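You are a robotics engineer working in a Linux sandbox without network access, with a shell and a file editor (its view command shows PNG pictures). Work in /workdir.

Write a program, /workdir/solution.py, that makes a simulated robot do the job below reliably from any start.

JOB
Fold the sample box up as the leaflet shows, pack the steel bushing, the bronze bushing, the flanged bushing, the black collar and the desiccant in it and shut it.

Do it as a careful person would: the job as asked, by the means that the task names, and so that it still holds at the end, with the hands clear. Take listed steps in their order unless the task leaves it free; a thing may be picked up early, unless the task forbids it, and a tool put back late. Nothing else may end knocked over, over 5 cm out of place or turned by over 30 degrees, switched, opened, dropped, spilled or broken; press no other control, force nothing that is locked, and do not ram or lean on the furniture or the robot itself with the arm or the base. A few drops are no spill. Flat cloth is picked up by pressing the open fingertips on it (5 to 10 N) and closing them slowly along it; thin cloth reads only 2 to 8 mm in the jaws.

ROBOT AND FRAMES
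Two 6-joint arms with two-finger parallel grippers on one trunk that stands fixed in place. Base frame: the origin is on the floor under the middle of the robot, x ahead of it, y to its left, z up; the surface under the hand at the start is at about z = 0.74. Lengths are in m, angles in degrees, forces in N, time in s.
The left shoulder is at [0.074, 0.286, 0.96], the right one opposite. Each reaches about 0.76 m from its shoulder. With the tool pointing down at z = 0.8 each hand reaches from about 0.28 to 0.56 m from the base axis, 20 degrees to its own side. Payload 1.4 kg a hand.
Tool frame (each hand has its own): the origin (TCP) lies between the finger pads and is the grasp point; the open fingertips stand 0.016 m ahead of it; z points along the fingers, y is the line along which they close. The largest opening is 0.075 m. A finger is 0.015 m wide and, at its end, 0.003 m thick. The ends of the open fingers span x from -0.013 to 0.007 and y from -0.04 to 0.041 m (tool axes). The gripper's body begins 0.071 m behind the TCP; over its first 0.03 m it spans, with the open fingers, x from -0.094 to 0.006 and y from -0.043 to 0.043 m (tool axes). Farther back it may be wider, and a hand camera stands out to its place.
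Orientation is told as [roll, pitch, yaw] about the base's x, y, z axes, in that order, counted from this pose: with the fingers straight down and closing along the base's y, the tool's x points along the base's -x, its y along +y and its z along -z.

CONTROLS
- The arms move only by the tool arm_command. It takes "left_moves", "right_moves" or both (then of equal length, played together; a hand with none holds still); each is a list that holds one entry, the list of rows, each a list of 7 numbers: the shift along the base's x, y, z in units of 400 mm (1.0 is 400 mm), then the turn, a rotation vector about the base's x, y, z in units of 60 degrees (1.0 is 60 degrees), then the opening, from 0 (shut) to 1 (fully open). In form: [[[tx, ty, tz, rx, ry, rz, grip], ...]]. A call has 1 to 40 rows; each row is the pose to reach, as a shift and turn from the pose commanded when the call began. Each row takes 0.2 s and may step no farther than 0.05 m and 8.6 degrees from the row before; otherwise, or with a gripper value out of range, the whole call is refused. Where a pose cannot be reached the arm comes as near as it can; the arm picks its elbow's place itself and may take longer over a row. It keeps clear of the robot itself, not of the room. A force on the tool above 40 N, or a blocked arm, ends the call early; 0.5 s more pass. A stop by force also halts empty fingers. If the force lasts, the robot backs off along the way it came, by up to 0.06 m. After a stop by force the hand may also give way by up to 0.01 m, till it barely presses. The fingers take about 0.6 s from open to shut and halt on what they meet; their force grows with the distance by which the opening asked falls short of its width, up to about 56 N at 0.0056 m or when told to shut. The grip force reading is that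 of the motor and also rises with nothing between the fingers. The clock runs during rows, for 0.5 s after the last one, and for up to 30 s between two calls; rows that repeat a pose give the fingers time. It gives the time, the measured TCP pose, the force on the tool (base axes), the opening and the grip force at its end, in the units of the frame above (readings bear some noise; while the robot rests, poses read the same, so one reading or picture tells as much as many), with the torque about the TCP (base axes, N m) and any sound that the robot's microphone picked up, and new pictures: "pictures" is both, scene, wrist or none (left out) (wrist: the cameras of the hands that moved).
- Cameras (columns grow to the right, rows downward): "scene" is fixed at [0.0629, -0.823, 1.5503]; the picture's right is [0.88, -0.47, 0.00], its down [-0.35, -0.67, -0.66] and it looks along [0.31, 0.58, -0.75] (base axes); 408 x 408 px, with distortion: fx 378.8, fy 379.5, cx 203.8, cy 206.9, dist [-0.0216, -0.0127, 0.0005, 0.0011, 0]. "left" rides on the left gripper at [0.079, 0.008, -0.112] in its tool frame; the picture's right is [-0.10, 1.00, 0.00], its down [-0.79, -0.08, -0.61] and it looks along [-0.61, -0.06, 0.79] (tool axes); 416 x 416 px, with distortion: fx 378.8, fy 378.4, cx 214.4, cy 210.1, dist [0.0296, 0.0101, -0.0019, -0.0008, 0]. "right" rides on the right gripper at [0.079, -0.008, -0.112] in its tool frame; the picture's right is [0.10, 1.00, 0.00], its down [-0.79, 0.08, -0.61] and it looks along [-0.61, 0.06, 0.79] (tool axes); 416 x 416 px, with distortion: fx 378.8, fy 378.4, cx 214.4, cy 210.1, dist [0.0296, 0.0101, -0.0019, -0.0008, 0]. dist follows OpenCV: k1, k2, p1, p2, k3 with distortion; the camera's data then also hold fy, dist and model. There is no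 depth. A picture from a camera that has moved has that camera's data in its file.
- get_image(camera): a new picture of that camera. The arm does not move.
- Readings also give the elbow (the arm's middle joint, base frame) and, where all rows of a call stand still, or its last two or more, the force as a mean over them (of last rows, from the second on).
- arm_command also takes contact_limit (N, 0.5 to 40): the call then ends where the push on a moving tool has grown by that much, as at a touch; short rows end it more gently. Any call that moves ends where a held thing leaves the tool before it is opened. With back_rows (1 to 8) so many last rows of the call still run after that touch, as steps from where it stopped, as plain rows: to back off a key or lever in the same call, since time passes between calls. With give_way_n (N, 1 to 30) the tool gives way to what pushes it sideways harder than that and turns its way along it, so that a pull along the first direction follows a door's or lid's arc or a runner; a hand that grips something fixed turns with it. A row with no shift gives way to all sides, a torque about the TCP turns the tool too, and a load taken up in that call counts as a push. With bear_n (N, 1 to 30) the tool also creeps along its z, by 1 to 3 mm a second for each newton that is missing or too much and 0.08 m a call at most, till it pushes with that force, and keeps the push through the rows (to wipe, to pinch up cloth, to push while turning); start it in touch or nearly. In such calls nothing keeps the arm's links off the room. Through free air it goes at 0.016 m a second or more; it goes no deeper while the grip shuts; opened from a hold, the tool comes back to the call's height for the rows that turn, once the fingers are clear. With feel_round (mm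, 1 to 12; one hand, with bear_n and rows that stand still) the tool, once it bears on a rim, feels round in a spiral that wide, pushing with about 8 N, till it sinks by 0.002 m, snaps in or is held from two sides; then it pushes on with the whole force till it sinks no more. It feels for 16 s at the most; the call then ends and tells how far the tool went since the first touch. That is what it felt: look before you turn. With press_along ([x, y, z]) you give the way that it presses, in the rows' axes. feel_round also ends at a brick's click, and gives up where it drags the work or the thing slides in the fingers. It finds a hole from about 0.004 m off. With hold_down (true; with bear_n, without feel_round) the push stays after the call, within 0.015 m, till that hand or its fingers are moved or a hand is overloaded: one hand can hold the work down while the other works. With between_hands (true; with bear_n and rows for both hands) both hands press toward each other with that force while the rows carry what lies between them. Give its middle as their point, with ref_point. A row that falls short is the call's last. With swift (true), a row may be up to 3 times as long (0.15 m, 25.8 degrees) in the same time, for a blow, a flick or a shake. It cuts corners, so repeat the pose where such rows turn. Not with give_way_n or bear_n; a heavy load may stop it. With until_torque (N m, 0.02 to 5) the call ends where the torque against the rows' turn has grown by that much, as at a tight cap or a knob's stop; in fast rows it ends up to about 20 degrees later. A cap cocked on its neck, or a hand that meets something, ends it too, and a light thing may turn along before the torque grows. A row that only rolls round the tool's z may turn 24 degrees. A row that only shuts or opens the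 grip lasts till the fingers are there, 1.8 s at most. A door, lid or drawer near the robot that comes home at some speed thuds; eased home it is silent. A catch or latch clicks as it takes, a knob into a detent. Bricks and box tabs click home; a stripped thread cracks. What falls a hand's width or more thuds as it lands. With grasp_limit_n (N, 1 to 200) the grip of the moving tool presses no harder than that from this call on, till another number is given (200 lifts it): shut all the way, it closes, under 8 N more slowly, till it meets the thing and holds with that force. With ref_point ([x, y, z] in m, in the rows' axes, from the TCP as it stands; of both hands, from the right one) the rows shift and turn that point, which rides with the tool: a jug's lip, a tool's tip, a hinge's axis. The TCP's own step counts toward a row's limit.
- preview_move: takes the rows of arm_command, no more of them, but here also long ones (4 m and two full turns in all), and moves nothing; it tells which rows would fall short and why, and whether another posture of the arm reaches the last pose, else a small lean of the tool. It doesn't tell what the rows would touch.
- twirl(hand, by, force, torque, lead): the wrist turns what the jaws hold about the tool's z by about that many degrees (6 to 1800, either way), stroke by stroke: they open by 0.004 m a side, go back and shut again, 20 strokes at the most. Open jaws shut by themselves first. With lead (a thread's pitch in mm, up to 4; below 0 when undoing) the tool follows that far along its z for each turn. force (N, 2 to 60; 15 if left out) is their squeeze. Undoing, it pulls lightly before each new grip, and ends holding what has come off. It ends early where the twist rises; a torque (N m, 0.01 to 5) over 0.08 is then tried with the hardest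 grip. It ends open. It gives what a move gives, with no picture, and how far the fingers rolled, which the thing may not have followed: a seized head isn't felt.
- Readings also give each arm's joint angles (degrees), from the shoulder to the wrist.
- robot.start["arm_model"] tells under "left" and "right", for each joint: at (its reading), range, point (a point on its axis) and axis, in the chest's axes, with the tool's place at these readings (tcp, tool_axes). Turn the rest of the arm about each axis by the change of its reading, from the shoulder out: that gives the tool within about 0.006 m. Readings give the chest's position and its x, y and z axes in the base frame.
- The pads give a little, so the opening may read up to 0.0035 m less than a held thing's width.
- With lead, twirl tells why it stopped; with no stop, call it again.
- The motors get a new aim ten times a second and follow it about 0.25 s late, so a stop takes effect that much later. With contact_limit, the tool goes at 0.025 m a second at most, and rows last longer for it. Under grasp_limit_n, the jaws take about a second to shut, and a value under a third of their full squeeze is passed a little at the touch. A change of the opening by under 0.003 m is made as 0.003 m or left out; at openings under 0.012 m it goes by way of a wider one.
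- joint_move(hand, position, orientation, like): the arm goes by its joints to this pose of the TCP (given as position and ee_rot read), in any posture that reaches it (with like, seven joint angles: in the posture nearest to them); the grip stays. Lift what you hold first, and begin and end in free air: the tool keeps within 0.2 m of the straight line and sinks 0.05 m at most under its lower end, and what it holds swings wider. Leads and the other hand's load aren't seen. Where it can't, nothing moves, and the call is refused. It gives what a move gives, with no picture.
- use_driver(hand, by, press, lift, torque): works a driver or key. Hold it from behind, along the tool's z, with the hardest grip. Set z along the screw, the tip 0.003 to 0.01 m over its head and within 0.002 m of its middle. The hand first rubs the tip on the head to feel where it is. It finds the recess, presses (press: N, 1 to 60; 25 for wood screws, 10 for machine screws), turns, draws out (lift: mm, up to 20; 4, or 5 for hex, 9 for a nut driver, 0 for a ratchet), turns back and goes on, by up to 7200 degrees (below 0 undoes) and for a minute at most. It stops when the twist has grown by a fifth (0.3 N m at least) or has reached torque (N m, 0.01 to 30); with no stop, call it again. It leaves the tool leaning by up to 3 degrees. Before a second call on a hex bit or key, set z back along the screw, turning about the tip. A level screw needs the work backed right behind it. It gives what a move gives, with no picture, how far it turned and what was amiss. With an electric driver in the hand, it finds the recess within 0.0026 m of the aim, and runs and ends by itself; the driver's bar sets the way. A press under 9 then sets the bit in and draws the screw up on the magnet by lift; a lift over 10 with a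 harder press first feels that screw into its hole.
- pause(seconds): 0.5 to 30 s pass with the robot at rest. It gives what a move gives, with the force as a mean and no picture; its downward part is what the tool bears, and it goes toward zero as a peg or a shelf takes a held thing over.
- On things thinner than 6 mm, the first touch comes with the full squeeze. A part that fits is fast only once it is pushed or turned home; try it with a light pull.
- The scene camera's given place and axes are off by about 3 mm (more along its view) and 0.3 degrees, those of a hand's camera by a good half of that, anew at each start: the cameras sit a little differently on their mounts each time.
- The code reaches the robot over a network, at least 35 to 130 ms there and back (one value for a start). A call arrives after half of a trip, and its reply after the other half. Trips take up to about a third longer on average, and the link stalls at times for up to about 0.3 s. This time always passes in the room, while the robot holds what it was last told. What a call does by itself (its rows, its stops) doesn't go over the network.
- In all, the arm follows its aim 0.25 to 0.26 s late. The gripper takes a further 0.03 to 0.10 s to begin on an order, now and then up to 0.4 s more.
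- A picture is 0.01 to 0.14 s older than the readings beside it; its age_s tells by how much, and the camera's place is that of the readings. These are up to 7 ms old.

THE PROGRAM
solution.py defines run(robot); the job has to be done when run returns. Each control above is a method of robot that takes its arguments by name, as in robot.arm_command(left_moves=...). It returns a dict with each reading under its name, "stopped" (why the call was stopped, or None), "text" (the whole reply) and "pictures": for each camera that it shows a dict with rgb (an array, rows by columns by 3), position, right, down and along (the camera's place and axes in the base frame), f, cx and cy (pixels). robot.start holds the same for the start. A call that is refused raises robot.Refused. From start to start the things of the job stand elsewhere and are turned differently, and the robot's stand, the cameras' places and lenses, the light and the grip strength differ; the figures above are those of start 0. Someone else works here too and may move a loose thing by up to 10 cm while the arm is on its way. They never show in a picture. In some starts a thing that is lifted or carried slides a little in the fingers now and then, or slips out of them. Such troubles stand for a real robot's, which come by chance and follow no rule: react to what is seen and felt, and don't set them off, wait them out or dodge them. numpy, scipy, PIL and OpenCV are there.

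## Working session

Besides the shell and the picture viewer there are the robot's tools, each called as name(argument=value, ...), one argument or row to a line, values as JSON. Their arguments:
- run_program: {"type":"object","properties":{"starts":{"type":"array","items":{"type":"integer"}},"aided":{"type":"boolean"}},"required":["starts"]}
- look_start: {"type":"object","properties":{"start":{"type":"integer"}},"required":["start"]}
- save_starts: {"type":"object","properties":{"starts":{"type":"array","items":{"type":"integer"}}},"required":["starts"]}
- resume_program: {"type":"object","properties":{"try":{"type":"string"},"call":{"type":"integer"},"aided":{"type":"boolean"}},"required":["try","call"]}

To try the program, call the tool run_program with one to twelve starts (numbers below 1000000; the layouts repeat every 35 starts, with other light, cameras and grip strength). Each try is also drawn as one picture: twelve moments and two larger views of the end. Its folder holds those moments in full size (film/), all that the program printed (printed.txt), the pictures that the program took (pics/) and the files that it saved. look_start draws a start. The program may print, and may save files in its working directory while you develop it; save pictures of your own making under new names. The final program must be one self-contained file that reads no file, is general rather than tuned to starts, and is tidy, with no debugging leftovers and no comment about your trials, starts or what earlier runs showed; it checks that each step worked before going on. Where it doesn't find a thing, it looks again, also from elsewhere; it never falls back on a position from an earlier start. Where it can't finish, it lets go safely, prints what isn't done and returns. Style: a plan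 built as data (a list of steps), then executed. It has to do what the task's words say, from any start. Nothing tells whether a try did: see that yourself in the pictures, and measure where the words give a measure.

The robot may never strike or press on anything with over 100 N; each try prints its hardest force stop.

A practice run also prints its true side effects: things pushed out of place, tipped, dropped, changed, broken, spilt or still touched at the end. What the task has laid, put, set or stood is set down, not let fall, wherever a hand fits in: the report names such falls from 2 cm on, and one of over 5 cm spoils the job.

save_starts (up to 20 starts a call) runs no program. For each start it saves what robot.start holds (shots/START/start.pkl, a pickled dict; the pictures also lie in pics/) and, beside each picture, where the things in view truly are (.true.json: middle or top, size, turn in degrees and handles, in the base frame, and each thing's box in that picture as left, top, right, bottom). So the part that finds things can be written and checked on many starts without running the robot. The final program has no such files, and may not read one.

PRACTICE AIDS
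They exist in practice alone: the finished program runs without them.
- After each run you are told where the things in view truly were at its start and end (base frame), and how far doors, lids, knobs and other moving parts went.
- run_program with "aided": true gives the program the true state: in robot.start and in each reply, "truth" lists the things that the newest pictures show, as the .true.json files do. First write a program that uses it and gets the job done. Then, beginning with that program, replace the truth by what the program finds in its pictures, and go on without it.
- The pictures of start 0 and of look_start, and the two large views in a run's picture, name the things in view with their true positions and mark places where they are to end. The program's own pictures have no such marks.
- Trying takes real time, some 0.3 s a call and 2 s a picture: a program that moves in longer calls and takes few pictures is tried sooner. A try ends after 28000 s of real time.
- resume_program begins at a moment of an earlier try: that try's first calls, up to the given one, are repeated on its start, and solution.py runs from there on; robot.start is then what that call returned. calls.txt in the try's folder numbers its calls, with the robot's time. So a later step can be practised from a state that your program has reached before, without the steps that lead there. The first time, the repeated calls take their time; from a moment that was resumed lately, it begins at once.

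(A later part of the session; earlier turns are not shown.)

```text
truly, at the start (base frame, m): sample box middle [0.472, -0.131, 0.741], turned -143.0 degrees; steel bushing middle [0.686, 0.183, 0.75], turned -14.0 degrees; sample box inside top [0.473, -0.133, 0.743], turned -143.0 degrees; bronze bushing middle [0.404, 0.323, 0.75], turned -47.0 degrees; flanged bushing middle [0.463, 0.151, 0.75], turned -43.0 degrees; black collar middle [0.548, 0.161, 0.748], turned -155.0 degrees; desiccant middle [0.485, 0.25, 0.75], turned 16.0 degrees; sample box right front ear middle [0.312, -0.118, 0.741], turned to -0.0 degrees (shut 90.0, open 0.0); sample box inner wall middle [0.377, -0.005, 0.741], turned to 0.0 degrees (shut 90.0, open 0.0); sample box wall top middle [0.392, -0.026, 0.741], turned to -0.0 degrees (shut 90.0, open 0.0); sample box front wall middle [0.409, -0.047, 0.741], turned to -0.0 degrees (shut 90.0, open 0.0); sample box right side middle [0.376, -0.204, 0.741], turned to 0.0 degrees (shut 90.0, open 0.0); sample box left front ear middle [0.503, 0.027, 0.741], turned to -0.0 degrees (shut 90.0, open 0.0); sample box right back ear middle [0.44, -0.287, 0.741], turned to 0.0 degrees (shut 90.0, open 0.0); sample box left side middle [0.568, -0.059, 0.741], turned to 0.0 degrees (shut 90.0, open 0.0); sample box back wall middle [0.536, -0.215, 0.741], turned to -0.0 degrees (shut 90.0, open 0.0)
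truly, at the end (base frame, m): sample box middle [0.399, -0.234, 0.741], turned 178.0 degrees; steel bushing middle [0.399, -0.209, 0.753], turned -95.0 degrees; bronze bushing middle [0.451, -0.207, 0.753], turned -142.0 degrees; flanged bushing middle [0.423, -0.264, 0.753], turned -130.0 degrees; desiccant middle [0.346, -0.204, 0.753], turned -69.0 degrees; sample box right back ear middle [0.327, -0.309, 0.765], turned to 89.5 degrees (shut 90.0, open 0.0); sample box back wall middle [0.397, -0.315, 0.765], turned to 89.5 degrees (shut 90.0, open 0.0); sample box right lid wing middle [0.307, -0.233, 0.767], turned to 87.8 degrees (shut 90.0, open 0.0); sample box lid middle [0.399, -0.239, 0.785], turned to 93.0 degrees (shut 90.0, open 0.0); sample box right side middle [0.303, -0.23, 0.765], turned to 89.8 degrees (shut 90.0, open 0.0); sample box left side middle [0.496, -0.237, 0.765], turned to 89.8 degrees (shut 90.0, open 0.0); sample box wall top middle [0.402, -0.155, 0.788], turned to 94.9 degrees (shut 90.0, open 0.0); sample box inner wall middle [0.402, -0.159, 0.765], turned to 84.2 degrees (shut 90.0, open 0.0); sample box front wall middle [0.402, -0.152, 0.765], turned to 89.4 degrees (shut 90.0, open 0.0)
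truly, parts that move: sample box right front ear turns from 90 (shut) to 0 (open) degrees: -0 at the start, -0.6 to 139.9 on the way, 89.6 at the end; sample box inner wall turns from 90 (shut) to 0 (open) degrees: 0 at the start, -0.7 to 109.1 on the way, 84.2 at the end; sample box wall top turns from 90 (shut) to 0 (open) degrees: -0 at the start, -0.1 to 127.6 on the way, 94.9 at the end; sample box front wall turns from 90 (shut) to 0 (open) degrees: -0 at the start, -0.4 to 90.5 on the way, 89.4 at the end; sample box right side turns from 90 (shut) to 0 (open) degrees: 0 at the start, 0 to 141.3 on the way, 89.8 at the end; sample box left front ear turns from 90 (shut) to 0 (open) degrees: -0 at the start, -24.4 to 138.1 on the way, 89.6 at the end; sample box right back ear turns from 90 (shut) to 0 (open) degrees: 0 at the start, -14.2 to 139.8 on the way, 89.5 at the end; sample box left side turns from 90 (shut) to 0 (open) degrees: 0 at the start, 0 to 146.4 on the way, 89.8 at the end

start 148: the program ran to its end; ended at 2997 s after 1123 calls; force stops 0; side effects: none; picture: runs/132_start148/film.png
truly, at the start (base frame, m): sample box middle [0.463, -0.286, 0.741], turned 158.0 degrees; steel bushing middle [0.562, -0.028, 0.75], turned -143.0 degrees; sample box inside top [0.463, -0.288, 0.743], turned 158.0 degrees; bronze bushing middle [0.392, 0.102, 0.75], turned -161.0 degrees; flanged bushing middle [0.7, 0.034, 0.75], turned -60.0 degrees; black collar middle [0.444, -0.042, 0.748], turned -108.0 degrees; desiccant middle [0.401, 0.033, 0.75], turned 35.0 degrees; sample box right side middle [0.352, -0.241, 0.741], turned to 0.0 degrees (shut 90.0, open 0.0); sample box right back ear middle [0.313, -0.338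, 0.741], turned to 0.0 degrees (shut 90.0, open 0.0); sample box right front ear middle [0.393, -0.142, 0.741], turned to -0.0 degrees (shut 90.0, open 0.0); sample box back wall middle [0.423, -0.384, 0.741], turned to -0.0 degrees (shut 90.0, open 0.0); sample box right lid wing middle [0.282, -0.438, 0.741], turned to 0.0 degrees (shut 90.0, open 0.0); sample box front wall middle [0.503, -0.189, 0.741], turned to -0.0 degrees (shut 90.0, open 0.0); sample box wall top middle [0.513, -0.164, 0.741], turned to -0.0 degrees (shut 90.0, open 0.0); sample box lid middle [0.386, -0.476, 0.741], turned to -0.0 degrees (shut 90.0, open 0.0); sample box inner wall middle [0.523, -0.14, 0.741], turned to -0.0 degrees (shut 90.0, open 0.0)
truly, at the end (base frame, m): steel bushing middle [0.396, -0.208, 0.753], turned 171.0 degrees; black collar middle [0.368, -0.266, 0.751], turned 168.0 degrees; desiccant middle [0.344, -0.205, 0.753], turned -12.0 degrees; sample box right back ear middle [0.326, -0.312, 0.765], turned to 89.5 degrees (shut 90.0, open 0.0); sample box back wall middle [0.396, -0.317, 0.765], turned to 88.7 degrees (shut 90.0, open 0.0); sample box right lid wing middle [0.305, -0.237, 0.767], turned to 87.8 degrees (shut 90.0, open 0.0); sample box lid middle [0.398, -0.241, 0.785], turned to 93.7 degrees (shut 90.0, open 0.0); sample box right side middle [0.302, -0.233, 0.765], turned to 89.8 degrees (shut 90.0, open 0.0); sample box left back ear middle [0.466, -0.315, 0.765], turned to 89.5 degrees (shut 90.0, open 0.0); sample box left side middle [0.495, -0.238, 0.765], turned to 89.8 degrees (shut 90.0, open 0.0); sample box wall top middle [0.4, -0.157, 0.788], turned to 94.9 degrees (shut 90.0, open 0.0); sample box inner wall middle [0.4, -0.161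, 0.765], turned to 84.2 degrees (shut 90.0, open 0.0); sample box front wall middle [0.4, -0.153, 0.765], turned to 89.4 degrees (shut 90.0, open 0.0)
truly, parts that move: sample box right side turns from 90 (shut) to 0 (open) degrees: 0 at the start, 0 to 141.2 on the way, 89.8 at the end; sample box right back ear turns from 90 (shut) to 0 (open) degrees: 0 at the start, -13.9 to 139.3 on the way, 89.5 at the end; sample box right front ear turns from 90 (shut) to 0 (open) degrees: -0 at the start, -13.9 to 140.1 on the way, 89.6 at the end; sample box back wall turns from 90 (shut) to 0 (open) degrees: -0 at the start, -0.8 to 90.5 on the way, 88.7 at the end; sample box right lid wing turns from 90 (shut) to 0 (open) degrees: 0 at the start, 0 to 148.9 on the way, 87.8 at the end; sample box front wall turns from 90 (shut) to 0 (open) degrees: -0 at the start, -0.2 to 90.7 on the way, 89.4 at the end; sample box wall top turns from 90 (shut) to 0 (open) degrees: -0 at the start, -0 to 128.3 on the way, 94.9 at the end; sample box lid turns from 90 (shut) to 0 (open) degrees: -0 at the start, -0.2 to 93.7 on the way, 93.7 at the end

start 149: the program ran to its end; ended at 2768 s after 1064 calls; force stops 3, the hardest at 40 N; side effects: none; picture: runs/132_start149/film.png
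truly, at the start (base frame, m): sample box middle [0.409, -0.196, 0.741], turned 168.0 degrees; steel bushing middle [0.327, 0.036, 0.75], turned 91.0 degrees; sample box inside top [0.409, -0.198, 0.743], turned 168.0 degrees; bronze bushing middle [0.4, 0.209, 0.75], turned -38.0 degrees; flanged bushing middle [0.299, 0.121, 0.75], turned -20.0 degrees; black collar middle [0.428, 0.039, 0.748], turned 64.0 degrees; desiccant middle [0.539, 0.016, 0.75], turned 130.0 degrees; sample box right side middle [0.291, -0.172, 0.741], turned to 0.0 degrees (shut 90.0, open 0.0); sample box right front ear middle [0.313, -0.067, 0.741], turned to -0.0 degrees (shut 90.0, open 0.0); sample box right back ear middle [0.27, -0.275, 0.741], turned to 0.0 degrees (shut 90.0, open 0.0); sample box front wall middle [0.43, -0.093, 0.741], turned to -0.0 degrees (shut 90.0, open 0.0); sample box wall top middle [0.435, -0.066, 0.741], turned to -0.0 degrees (shut 90.0, open 0.0); sample box back wall middle [0.388, -0.299, 0.741], turned to -0.0 degrees (shut 90.0, open 0.0); sample box inner wall middle [0.441, -0.041, 0.741], turned to 0.0 degrees (shut 90.0, open 0.0); sample box right lid wing middle [0.259, -0.378, 0.741], turned to 0.0 degrees (shut 90.0, open 0.0); sample box left side middle [0.527, -0.22, 0.741], turned to 0.0 degrees (shut 90.0, open 0.0)
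truly, at the end (base frame, m): sample box middle [0.382, -0.226, 0.741], turned 178.0 degrees; bronze bushing middle [0.435, -0.202, 0.753], turned -114.0 degrees; desiccant middle [0.333, -0.201, 0.753], turned 0.0 degrees; sample box right back ear middle [0.31, -0.302, 0.765], turned to 89.5 degrees (shut 90.0, open 0.0); sample box back wall middle [0.38, -0.309, 0.765], turned to 88.2 degrees (shut 90.0, open 0.0); sample box lid middle [0.382, -0.233, 0.785], turned to 94.2 degrees (shut 90.0, open 0.0); sample box right lid wing middle [0.29, -0.228, 0.767], turned to 87.8 degrees (shut 90.0, open 0.0); sample box right side middle [0.286, -0.223, 0.765], turned to 89.7 degrees (shut 90.0, open 0.0); sample box left side middle [0.479, -0.23, 0.765], turned to 89.7 degrees (shut 90.0, open 0.0); sample box wall top middle [0.385, -0.148, 0.788], turned to 94.5 degrees (shut 90.0, open 0.0); sample box front wall middle [0.385, -0.145, 0.765], turned to 89.4 degrees (shut 90.0, open 0.0)
truly, parts that move: sample box right side turns from 90 (shut) to 0 (open) degrees: 0 at the start, 0 to 143.5 on the way, 89.7 at the end; sample box right front ear turns from 90 (shut) to 0 (open) degrees: -0 at the start, -21 to 138.9 on the way, 89.6 at the end; sample box right back ear turns from 90 (shut) to 0 (open) degrees: 0 at the start, -20.9 to 139.6 on the way, 89.5 at the end; sample box front wall turns from 90 (shut) to 0 (open) degrees: -0 at the start, -0.4 to 90.6 on the way, 89.4 at the end; sample box wall top turns from 90 (shut) to 0 (open) degrees: -0 at the start, -0 to 101.5 on the way, 94.5 at the end; sample box back wall turns from 90 (shut) to 0 (open) degrees: -0 at the start, -0.7 to 88.4 on the way, 88.2 at the end; sample box inner wall turns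 from 90 (shut) to 0 (open) degrees: 0 at the start, -0.8 to 109.4 on the way, 84.6 at the end; sample box right lid wing turns from 90 (shut) to 0 (open) degrees: 0 at the start, 0 to 148.2 on the way, 87.8 at the end

start 150: the program ran to its end; ended at 2810 s after 1082 calls; force stops 0; side effects: none; picture: runs/132_start150/film.png
truly, at the start (base frame, m): sample box middle [0.488, -0.067, 0.741], turned -163.0 degrees; steel bushing middle [0.51, 0.174, 0.75], turned 102.0 degrees; sample box inside top [0.488, -0.069, 0.743], turned -163.0 degrees; bronze bushing middle [0.372, 0.334, 0.75], turned 25.0 degrees; flanged bushing middle [0.64, 0.224, 0.75], turned 106.0 degrees; black collar middle [0.544, 0.325, 0.748], turned -101.0 degrees; desiccant middle [0.642, 0.155, 0.75], turned 110.0 degrees; sample box right front ear middle [0.342, 0.001, 0.741], turned to -0.0 degrees (shut 90.0, open 0.0); sample box right side middle [0.373, -0.102, 0.741], turned to 0.0 degrees (shut 90.0, open 0.0); sample box front wall middle [0.458, 0.034, 0.741], turned to -0.0 degrees (shut 90.0, open 0.0); sample box wall top middle [0.45, 0.059, 0.741], turned to -0.0 degrees (shut 90.0, open 0.0); sample box inner wall middle [0.443, 0.085, 0.741], turned to 0.0 degrees (shut 90.0, open 0.0); sample box right back ear middle [0.403, -0.202, 0.741], turned to 0.0 degrees (shut 90.0, open 0.0); sample box back wall middle [0.518, -0.168, 0.741], turned to -0.0 degrees (shut 90.0, open 0.0); sample box left front ear middle [0.572, 0.07, 0.741], turned to -0.0 degrees (shut 90.0, open 0.0); sample box right lid wing middle [0.442, -0.298, 0.741], turned to 0.0 degrees (shut 90.0, open 0.0)
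truly, at the end (base frame, m): sample box middle [0.38, -0.229, 0.741], turned -180.0 degrees; black collar middle [0.347, -0.262, 0.751], turned 97.0 degrees; desiccant middle [0.325, -0.201, 0.753], turned 34.0 degrees; sample box right back ear middle [0.31, -0.308, 0.765], turned to 89.5 degrees (shut 90.0, open 0.0); sample box back wall middle [0.38, -0.312, 0.765], turned to 88.4 degrees (shut 90.0, open 0.0); sample box lid middle [0.38, -0.236, 0.785], turned to 94.0 degrees (shut 90.0, open 0.0); sample box right lid wing middle [0.287, -0.234, 0.767], turned to 87.8 degrees (shut 90.0, open 0.0); sample box left back ear middle [0.45, -0.307, 0.765], turned to 89.5 degrees (shut 90.0, open 0.0); sample box right side middle [0.283, -0.23, 0.765], turned to 89.8 degrees (shut 90.0, open 0.0); sample box left lid wing middle [0.472, -0.233, 0.767], turned to 87.8 degrees (shut 90.0, open 0.0); sample box left side middle [0.476, -0.229, 0.765], turned to 89.8 degrees (shut 90.0, open 0.0); sample box wall top middle [0.379, -0.151, 0.788], turned to 94.8 degrees (shut 90.0, open 0.0); sample box lid flap middle [0.379, -0.159, 0.763], turned to 85.8 degrees (shut 90.0, open 0.0); sample box front wall middle [0.379, -0.147, 0.765], turned to 89.4 degrees (shut 90.0, open 0.0)
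truly, parts that move: sample box right front ear turns from 90 (shut) to 0 (open) degrees: -0 at the start, -14.4 to 139.6 on the way, 89.6 at the end; sample box right side turns from 90 (shut) to 0 (open) degrees: 0 at the start, 0 to 141.4 on the way, 89.8 at the end; sample box front wall turns from 90 (shut) to 0 (open) degrees: -0 at the start, -0.4 to 90.7 on the way, 89.4 at the end; sample box wall top turns from 90 (shut) to 0 (open) degrees: -0 at the start, -0.1 to 104.1 on the way, 94.8 at the end; sample box inner wall turns from 90 (shut) to 0 (open) degrees: 0 at the start, -1.1 to 108.8 on the way, 84.3 at the end; sample box right back ear turns from 90 (shut) to 0 (open) degrees: 0 at the start, -14.4 to 139.9 on the way, 89.5 at the end; sample box back wall turns from 90 (shut) to 0 (open) degrees: -0 at the start, -0.6 to 88.4 on the way, 88.4 at the end; sample box left front ear turns from 90 (shut) to 0 (open) degrees: -0 at the start, -23.7 to 138.9 on the way, 89.6 at the end

start 152: the program ran to its end; ended at 2707 s after 1041 calls; force stops 0; side effects: none; picture: runs/132_start152/film.png
truly, at the start (base frame, m): sample box middle [0.437, -0.013, 0.741], turned -173.0 degrees; steel bushing middle [0.454, 0.34, 0.75], turned 82.0 degrees; sample box inside top [0.437, -0.015, 0.743], turned -173.0 degrees; bronze bushing middle [0.31, 0.275, 0.75], turned -114.0 degrees; flanged bushing middle [0.342, 0.196, 0.75], turned -112.0 degrees; black collar middle [0.442, 0.202, 0.748], turned -111.0 degrees; desiccant middle [0.54, 0.214, 0.75], turned 11.0 degrees; sample box right side middle [0.318, -0.028, 0.741], turned to 0.0 degrees (shut 90.0, open 0.0); sample box right back ear middle [0.331, -0.132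, 0.741], turned to 0.0 degrees (shut 90.0, open 0.0); sample box right front ear middle [0.305, 0.079, 0.741], turned to -0.0 degrees (shut 90.0, open 0.0); sample box back wall middle [0.45, -0.117, 0.741], turned to -0.0 degrees (shut 90.0, open 0.0); sample box front wall middle [0.424, 0.092, 0.741], turned to -0.0 degrees (shut 90.0, open 0.0); sample box right lid wing middle [0.353, -0.233, 0.741], turned to 0.0 degrees (shut 90.0, open 0.0); sample box wall top middle [0.421, 0.118, 0.741], turned to -0.0 degrees (shut 90.0, open 0.0); sample box inner wall middle [0.417, 0.144, 0.741], turned to 0.0 degrees (shut 90.0, open 0.0); sample box lid middle [0.462, -0.217, 0.741], turned to 0.0 degrees (shut 90.0, open 0.0)
truly, at the end (base frame, m): sample box middle [0.401, -0.228, 0.741], turned 177.0 degrees; steel bushing middle [0.401, -0.202, 0.753], turned -19.0 degrees; bronze bushing middle [0.453, -0.207, 0.753], turned 156.0 degrees; flanged bushing middle [0.424, -0.259, 0.753], turned 160.0 degrees; desiccant middle [0.353, -0.196, 0.753], turned -86.0 degrees; sample box right back ear middle [0.326, -0.302, 0.765], turned to 89.4 degrees (shut 90.0, open 0.0); sample box back wall middle [0.396, -0.31, 0.765], turned to 87.3 degrees (shut 90.0, open 0.0); sample box right lid wing middle [0.308, -0.227, 0.77], turned to 87.8 degrees (shut 90.0, open 0.0); sample box lid middle [0.4, -0.235, 0.788], turned to 93.1 degrees (shut 90.0, open 0.0); sample box right side middle [0.304, -0.222, 0.765], turned to 89.8 degrees (shut 90.0, open 0.0); sample box left side middle [0.497, -0.233, 0.765], turned to 89.8 degrees (shut 90.0, open 0.0); sample box wall top middle [0.405, -0.149, 0.788], turned to 94.9 degrees (shut 90.0, open 0.0); sample box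 inner wall middle [0.405, -0.153, 0.765], turned to 84.2 degrees (shut 90.0, open 0.0); sample box front wall middle [0.405, -0.146, 0.765], turned to 89.4 degrees (shut 90.0, open 0.0)
truly, parts that move: sample box right side turns from 90 (shut) to 0 (open) degrees: 0 at the start, 0 to 144.9 on the way, 89.8 at the end; sample box right back ear turns from 90 (shut) to 0 (open) degrees: 0 at the start, -24.6 to 139.2 on the way, 89.4 at the end; sample box right front ear turns from 90 (shut) to 0 (open) degrees: -0 at the start, -24.6 to 139.7 on the way, 89.6 at the end; sample box back wall turns from 90 (shut) to 0 (open) degrees: -0 at the start, -1 to 90.1 on the way, 87.3 at the end; sample box front wall turns from 90 (shut) to 0 (open) degrees: -0 at the start, -0.3 to 90.6 on the way, 89.4 at the end; sample box right lid wing turns from 90 (shut) to 0 (open) degrees: 0 at the start, 0 to 148.7 on the way, 87.8 at the end; sample box wall top turns from 90 (shut) to 0 (open) degrees: -0 at the start, -0 to 120 on the way, 94.9 at the end; sample box inner wall turns from 90 (shut) to 0 (open) degrees: 0 at the start, -1.3 to 109.5 on the way, 84.2 at the end

start 153: the program ran to its end; ended at 2676 s after 1017 calls; force stops 1, the hardest at 40 N; side effects: none; picture: runs/132_start153/film.png
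truly, at the start (base frame, m): sample box middle [0.483, -0.103, 0.741], turned -169.0 degrees; steel bushing middle [0.308, 0.07, 0.75], turned 27.0 degrees; sample box inside top [0.483, -0.104, 0.743], turned -169.0 degrees; bronze bushing middle [0.284, 0.165, 0.75], turned 36.0 degrees; flanged bushing middle [0.456, 0.194, 0.75], turned -178.0 degrees; black collar middle [0.428, 0.098, 0.748], turned -8.0 degrees; desiccant middle [0.372, 0.194, 0.75], turned -167.0 degrees; sample box right front ear middle [0.344, -0.021, 0.741], turned to -0.0 degrees (shut 90.0, open 0.0); sample box right side middle [0.365, -0.126, 0.741], turned to 0.0 degrees (shut 90.0, open 0.0); sample box right back ear middle [0.386, -0.229, 0.741], turned to 0.0 degrees (shut 90.0, open 0.0); sample box front wall middle [0.462, 0.001, 0.741], turned to -0.0 degrees (shut 90.0, open 0.0); sample box inner wall middle [0.452, 0.053, 0.741], turned to 0.0 degrees (shut 90.0, open 0.0); sample box wall top middle [0.457, 0.027, 0.741], turned to -0.0 degrees (shut 90.0, open 0.0); sample box back wall middle [0.504, -0.206, 0.741], turned to -0.0 degrees (shut 90.0, open 0.0); sample box right lid wing middle [0.417, -0.329, 0.741], turned to 0.0 degrees (shut 90.0, open 0.0); sample box left front ear middle [0.579, 0.026, 0.741], turned to -0.0 degrees (shut 90.0, open 0.0)
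truly, at the end (base frame, m): sample box middle [0.4, -0.227, 0.741], turned 179.0 degrees; steel bushing middle [0.399, -0.2, 0.753], turned -31.0 degrees; flanged bushing middle [0.424, -0.258, 0.753], turned 92.0 degrees; desiccant middle [0.346, -0.201, 0.753], turned 121.0 degrees; sample box right back ear middle [0.329, -0.305, 0.765], turned to 89.6 degrees (shut 90.0, open 0.0); sample box back wall middle [0.399, -0.309, 0.765], turned to 89.8 degrees (shut 90.0, open 0.0); sample box right lid wing middle [0.308, -0.229, 0.767], turned to 87.8 degrees (shut 90.0, open 0.0); sample box right side middle [0.304, -0.226, 0.765], turned to 89.8 degrees (shut 90.0, open 0.0); sample box lid middle [0.4, -0.233, 0.785], turned to 92.7 degrees (shut 90.0, open 0.0); sample box left side middle [0.497, -0.229, 0.765], turned to 89.8 degrees (shut 90.0, open 0.0); sample box wall top middle [0.402, -0.149, 0.788], turned to 94.9 degrees (shut 90.0, open 0.0); sample box inner wall middle [0.401, -0.153, 0.765], turned to 84.2 degrees (shut 90.0, open 0.0); sample box front wall middle [0.402, -0.146, 0.765], turned to 89.4 degrees (shut 90.0, open 0.0)
truly, parts that move: sample box right front ear turns from 90 (shut) to 0 (open) degrees: -0 at the start, -17.7 to 137.6 on the way, 89.6 at the end; sample box right side turns from 90 (shut) to 0 (open) degrees: 0 at the start, 0 to 142.3 on the way, 89.8 at the end; sample box right back ear turns from 90 (shut) to 0 (open) degrees: 0 at the start, -17.7 to 138.1 on the way, 89.6 at the end; sample box front wall turns from 90 (shut) to 0 (open) degrees: -0 at the start, -0.3 to 90.6 on the way, 89.4 at the end; sample box inner wall turns from 90 (shut) to 0 (open) degrees: 0 at the start, -1.3 to 109.8 on the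 way, 84.2 at the end; sample box wall top turns from 90 (shut) to 0 (open) degrees: -0 at the start, -0.1 to 127.5 on the way, 94.9 at the end; sample box back wall turns from 90 (shut) to 0 (open) degrees: -0 at the start, -0.9 to 90.4 on the way, 89.8 at the end; sample box right lid wing turns from 90 (shut) to 0 (open) degrees: 0 at the start, 0 to 146.7 on the way, 87.8 at the end

start 154: the program ran to its end; ended at 2778 s after 1040 calls; force stops 1, the hardest at 40 N; side effects: none; picture: runs/132_start154/film.png
truly, at the start (base frame, m): sample box middle [0.529, -0.173, 0.741], turned 165.0 degrees; steel bushing middle [0.435, 0.231, 0.75], turned 9.0 degrees; sample box inside top [0.529, -0.175, 0.743], turned 165.0 degrees; bronze bushing middle [0.37, 0.121, 0.75], turned -174.0 degrees; flanged bushing middle [0.387, -0.01, 0.75], turned -161.0 degrees; black collar middle [0.529, 0.065, 0.748], turned -67.0 degrees; desiccant middle [0.596, 0.159, 0.75], turned 77.0 degrees; sample box right side middle [0.413, -0.142, 0.741], turned to 0.0 degrees (shut 90.0, open 0.0); sample box right back ear middle [0.386, -0.243, 0.741], turned to 0.0 degrees (shut 90.0, open 0.0); sample box right front ear middle [0.442, -0.038, 0.741], turned to -0.0 degrees (shut 90.0, open 0.0); sample box right lid wing middle [0.368, -0.345, 0.741], turned to 0.0 degrees (shut 90.0, open 0.0); sample box back wall middle [0.501, -0.275, 0.741], turned to -0.0 degrees (shut 90.0, open 0.0); sample box front wall middle [0.557, -0.072, 0.741], turned to -0.0 degrees (shut 90.0, open 0.0); sample box wall top middle [0.564, -0.046, 0.741], turned to -0.0 degrees (shut 90.0, open 0.0); sample box inner wall middle [0.571, -0.02, 0.741], turned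 to 0.0 degrees (shut 90.0, open 0.0); sample box lid middle [0.475, -0.371, 0.741], turned to 0.0 degrees (shut 90.0, open 0.0)
truly, at the end (base frame, m): sample box middle [0.392, -0.225, 0.741], turned 179.0 degrees; steel bushing middle [0.395, -0.199, 0.753], turned 61.0 degrees; bronze bushing middle [0.443, -0.201, 0.753], turned 145.0 degrees; flanged bushing middle [0.416, -0.255, 0.753], turned 139.0 degrees; desiccant middle [0.341, -0.197, 0.753], turned -35.0 degrees; sample box right back ear middle [0.32, -0.302, 0.765], turned to 89.5 degrees (shut 90.0, open 0.0); sample box back wall middle [0.39, -0.307, 0.765], turned to 88.8 degrees (shut 90.0, open 0.0); sample box right lid wing middle [0.299, -0.226, 0.767], turned to 87.8 degrees (shut 90.0, open 0.0); sample box lid middle [0.392, -0.231, 0.785], turned to 93.6 degrees (shut 90.0, open 0.0); sample box right side middle [0.295, -0.223, 0.765], turned to 89.8 degrees (shut 90.0, open 0.0); sample box left side middle [0.488, -0.227, 0.765], turned to 89.8 degrees (shut 90.0, open 0.0); sample box wall top middle [0.394, -0.146, 0.788], turned to 94.8 degrees (shut 90.0, open 0.0); sample box inner wall middle [0.394, -0.15, 0.765], turned to 84.3 degrees (shut 90.0, open 0.0); sample box front wall middle [0.394, -0.143, 0.765], turned to 89.4 degrees (shut 90.0, open 0.0)
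truly, parts that move: sample box right side turns from 90 (shut) to 0 (open) degrees: 0 at the start, 0 to 146.1 on the way, 89.8 at the end; sample box right back ear turns from 90 (shut) to 0 (open) degrees: 0 at the start, -27.9 to 139.7 on the way, 89.5 at the end; sample box right front ear turns from 90 (shut) to 0 (open) degrees: -0 at the start, -27.9 to 140.1 on the way, 89.6 at the end; sample box right lid wing turns from 90 (shut) to 0 (open) degrees: 0 at the start, 0 to 147.5 on the way, 87.8 at the end; sample box back wall turns from 90 (shut) to 0 (open) degrees: -0 at the start, -0.9 to 90.3 on the way, 88.8 at the end; sample box front wall turns from 90 (shut) to 0 (open) degrees: -0 at the start, -0.2 to 90.6 on the way, 89.4 at the end; sample box wall top turns from 90 (shut) to 0 (open) degrees: -0 at the start, -0.1 to 105.9 on the way, 94.8 at the end; sample box inner wall turns from 90 (shut) to 0 (open) degrees: 0 at the start, -0.7 to 109.7 on the way, 84.3 at the end

start 155: the program ran to its end; ended at 2669 s after 1031 calls; force stops 0; side effects: none; picture: runs/132_start155/film.png
truly, at the start (base frame, m): sample box middle [0.491, -0.295, 0.741], turned -167.0 degrees; steel bushing middle [0.58, 0.079, 0.75], turned -155.0 degrees; sample box inside top [0.491, -0.296, 0.743], turned -167.0 degrees; bronze bushing middle [0.476, 0.153, 0.75], turned 168.0 degrees; flanged bushing middle [0.598, 0.161, 0.75], turned 44.0 degrees; black collar middle [0.391, 0.211, 0.748], turned 35.0 degrees; desiccant middle [0.405, 0.057, 0.75], turned 128.0 degrees; sample box right front ear middle [0.35, -0.216, 0.741], turned to -0.0 degrees (shut 90.0, open 0.0); sample box inner wall middle [0.456, -0.14, 0.741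], turned to 0.0 degrees (shut 90.0, open 0.0); sample box wall top middle [0.462, -0.166, 0.741], turned to -0.0 degrees (shut 90.0, open 0.0); sample box front wall middle [0.468, -0.192, 0.741], turned to -0.0 degrees (shut 90.0, open 0.0); sample box right side middle [0.373, -0.321, 0.741], turned to 0.0 degrees (shut 90.0, open 0.0); sample box left front ear middle [0.584, -0.164, 0.741], turned to -0.0 degrees (shut 90.0, open 0.0); sample box right back ear middle [0.396, -0.423, 0.741], turned to 0.0 degrees (shut 90.0, open 0.0)
truly, at the end (base frame, m): sample box middle [0.409, -0.228, 0.741], turned 176.0 degrees; steel bushing middle [0.407, -0.202, 0.753], turned 134.0 degrees; sample box inside top [0.408, -0.23, 0.743], turned 176.0 degrees; bronze bushing middle [0.46, -0.207, 0.753], turned 94.0 degrees; flanged bushing middle [0.426, -0.258, 0.753], turned -51.0 degrees; black collar middle [0.371, -0.253, 0.751], turned -27.0 degrees; sample box right back ear middle [0.333, -0.302, 0.765], turned to 89.5 degrees (shut 90.0, open 0.0); sample box back wall middle [0.403, -0.31, 0.765], turned to 88.9 degrees (shut 90.0, open 0.0); sample box right lid wing middle [0.316, -0.225, 0.767], turned to 87.7 degrees (shut 90.0, open 0.0); sample box right side middle [0.312, -0.222, 0.765], turned to 89.5 degrees (shut 90.0, open 0.0); sample box lid middle [0.408, -0.234, 0.785], turned to 93.6 degrees (shut 90.0, open 0.0); sample box left side middle [0.505, -0.234, 0.765], turned to 89.5 degrees (shut 90.0, open 0.0); sample box wall top middle [0.414, -0.15, 0.789], turned to 87.1 degrees (shut 90.0, open 0.0); sample box inner wall middle [0.413, -0.153, 0.766], turned to 92.0 degrees (shut 90.0, open 0.0); sample box front wall middle [0.414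, -0.146, 0.765], turned to 89.4 degrees (shut 90.0, open 0.0)
truly, parts that move: sample box right front ear turns from 90 (shut) to 0 (open) degrees: -0 at the start, -21.4 to 137.8 on the way, 89.6 at the end; sample box inner wall turns from 90 (shut) to 0 (open) degrees: 0 at the start, -1 to 123.2 on the way, 92 at the end; sample box wall top turns from 90 (shut) to 0 (open) degrees: -0 at the start, -0.1 to 87.4 on the way, 87.1 at the end; sample box front wall turns from 90 (shut) to 0 (open) degrees: -0 at the start, -1.5 to 90.7 on the way, 89.4 at the end; sample box right side turns from 90 (shut) to 0 (open) degrees: 0 at the start, 0 to 143.7 on the way, 89.5 at the end; sample box left front ear turns from 90 (shut) to 0 (open) degrees: -0 at the start, -23.1 to 138.6 on the way, 89.6 at the end; sample box right back ear turns from 90 (shut) to 0 (open) degrees: 0 at the start, -21.4 to 136.3 on the way, 89.5 at the end; sample box right lid wing turns from 90 (shut) to 0 (open) degrees: 0 at the start, 0 to 147.3 on the way, 87.7 at the end

start 157: the program ran to its end; ended at 2494 s after 916 calls; force stops 1, the hardest at 40 N; side effects: none; picture: runs/132_start157/film.png
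truly, at the start (base frame, m): sample box middle [0.482, -0.277, 0.741], turned -157.0 degrees; steel bushing middle [0.32, 0.025, 0.75], turned 15.0 degrees; sample box inside top [0.482, -0.278, 0.743], turned -157.0 degrees; bronze bushing middle [0.538, 0.007, 0.75], turned 103.0 degrees; flanged bushing middle [0.574, 0.187, 0.75], turned -104.0 degrees; black collar middle [0.65, 0.0, 0.748], turned -51.0 degrees; desiccant middle [0.48, 0.184, 0.75], turned 15.0 degrees; sample box right front ear middle [0.329, -0.225, 0.741], turned to -0.0 degrees (shut 90.0, open 0.0); sample box inner wall middle [0.419, -0.131, 0.741], turned to 0.0 degrees (shut 90.0, open 0.0); sample box wall top middle [0.43, -0.155, 0.741], turned to -0.0 degrees (shut 90.0, open 0.0); sample box front wall middle [0.44, -0.18, 0.741], turned to -0.0 degrees (shut 90.0, open 0.0); sample box right side middle [0.371, -0.324, 0.741], turned to 0.0 degrees (shut 90.0, open 0.0); sample box left front ear middle [0.55, -0.131, 0.741], turned to -0.0 degrees (shut 90.0, open 0.0); sample box right back ear middle [0.412, -0.42, 0.741], turned to 0.0 degrees (shut 90.0, open 0.0); sample box left side middle [0.592, -0.23, 0.741], turned to 0.0 degrees (shut 90.0, open 0.0); sample box back wall middle [0.523, -0.374, 0.741], turned to -0.0 degrees (shut 90.0, open 0.0)
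truly, at the end (base frame, m): sample box middle [0.413, -0.225, 0.741], turned 179.0 degrees; steel bushing middle [0.412, -0.2, 0.753], turned -38.0 degrees; flanged bushing middle [0.435, -0.257, 0.753], turned 75.0 degrees; desiccant middle [0.359, -0.197, 0.753], turned -60.0 degrees; sample box right back ear middle [0.341, -0.301, 0.765], turned to 89.5 degrees (shut 90.0, open 0.0); sample box back wall middle [0.411, -0.307, 0.765], turned to 88.7 degrees (shut 90.0, open 0.0); sample box right lid wing middle [0.32, -0.226, 0.767], turned to 87.8 degrees (shut 90.0, open 0.0); sample box right side middle [0.317, -0.222, 0.765], turned to 89.7 degrees (shut 90.0, open 0.0); sample box lid middle [0.413, -0.231, 0.785], turned to 93.8 degrees (shut 90.0, open 0.0); sample box wall top middle [0.415, -0.146, 0.788], turned to 94.3 degrees (shut 90.0, open 0.0); sample box left side middle [0.51, -0.227, 0.765], turned to 89.7 degrees (shut 90.0, open 0.0); sample box front wall middle [0.415, -0.143, 0.765], turned to 89.4 degrees (shut 90.0, open 0.0)
truly, parts that move: sample box right front ear turns from 90 (shut) to 0 (open) degrees: -0 at the start, -24.1 to 138.8 on the way, 89.6 at the end; sample box inner wall turns from 90 (shut) to 0 (open) degrees: 0 at the start, -0.5 to 110.6 on the way, 84.8 at the end; sample box wall top turns from 90 (shut) to 0 (open) degrees: -0 at the start, -0.1 to 112.3 on the way, 94.3 at the end; sample box front wall turns from 90 (shut) to 0 (open) degrees: -0 at the start, -0.2 to 90.6 on the way, 89.4 at the end; sample box right side turns from 90 (shut) to 0 (open) degrees: 0 at the start, 0 to 144.7 on the way, 89.7 at the end; sample box left front ear turns from 90 (shut) to 0 (open) degrees: -0 at the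 start, -25.1 to 138.8 on the way, 89.6 at the end; sample box right back ear turns from 90 (shut) to 0 (open) degrees: 0 at the start, -24.1 to 139.3 on the way, 89.5 at the end; sample box left side turns from 90 (shut) to 0 (open) degrees: 0 at the start, 0 to 146.7 on the way, 89.7 at the end
```

```bash
cd /workdir && for d in runs/132_*; do echo "$d: $(wc -c < $d/printed.txt) $(cat $d/printed.txt)"; done; cmp solution.py old/final_132.py && echo same; python mont.py m1.png $(ls -d runs/132_* | head -6); python mont.py m2.png $(ls -d runs/132_* | tail -6); cat mont.py
```

```text
runs/132_start144: 0 
runs/132_start145: 0 
runs/132_start146: 0 
runs/132_start147: 0 
runs/132_start148: 0 
runs/132_start149: 0 
runs/132_start150: 0 
runs/132_start152: 0 
runs/132_start153: 0 
runs/132_start154: 0 
runs/132_start155: 0 
runs/132_start157: 0 
same
import sys,glob,os
from PIL import Image, ImageDraw
n=lambda f:int(os.path.basename(f).split('_')[0])
tiles=[]
for d in sys.argv[2:]:
    calls=[l.split() for l in open(d+'/calls.txt')]
    fs=sorted(glob.glob(d+'/pics/*.png'),key=n)
    off=n(fs[-1])-max(int(c[0]) for c in calls if c[3]=='get_image')
    last_pause=max(int(c[0]) for c in calls if c[3]=='pause')+off
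    before=[f for f in fs if n(f)<last_pause]
    tiles+=[(d,f) for f in (before[-4],before[-2])]
W=312
im=Image.new('RGB',(W*4,W*((len(tiles)+3)//4)))
for k,(d,f) in enumerate(tiles):
    t=Image.open(f).convert('RGB').resize((W,W)); ImageDraw.Draw(t).text((3,3),d[-3:]+' '+os.path.basename(f),fill=(255,255,0)); im.paste(t,(k%4*W,k//4*W))
im.save(sys.argv[1])
```

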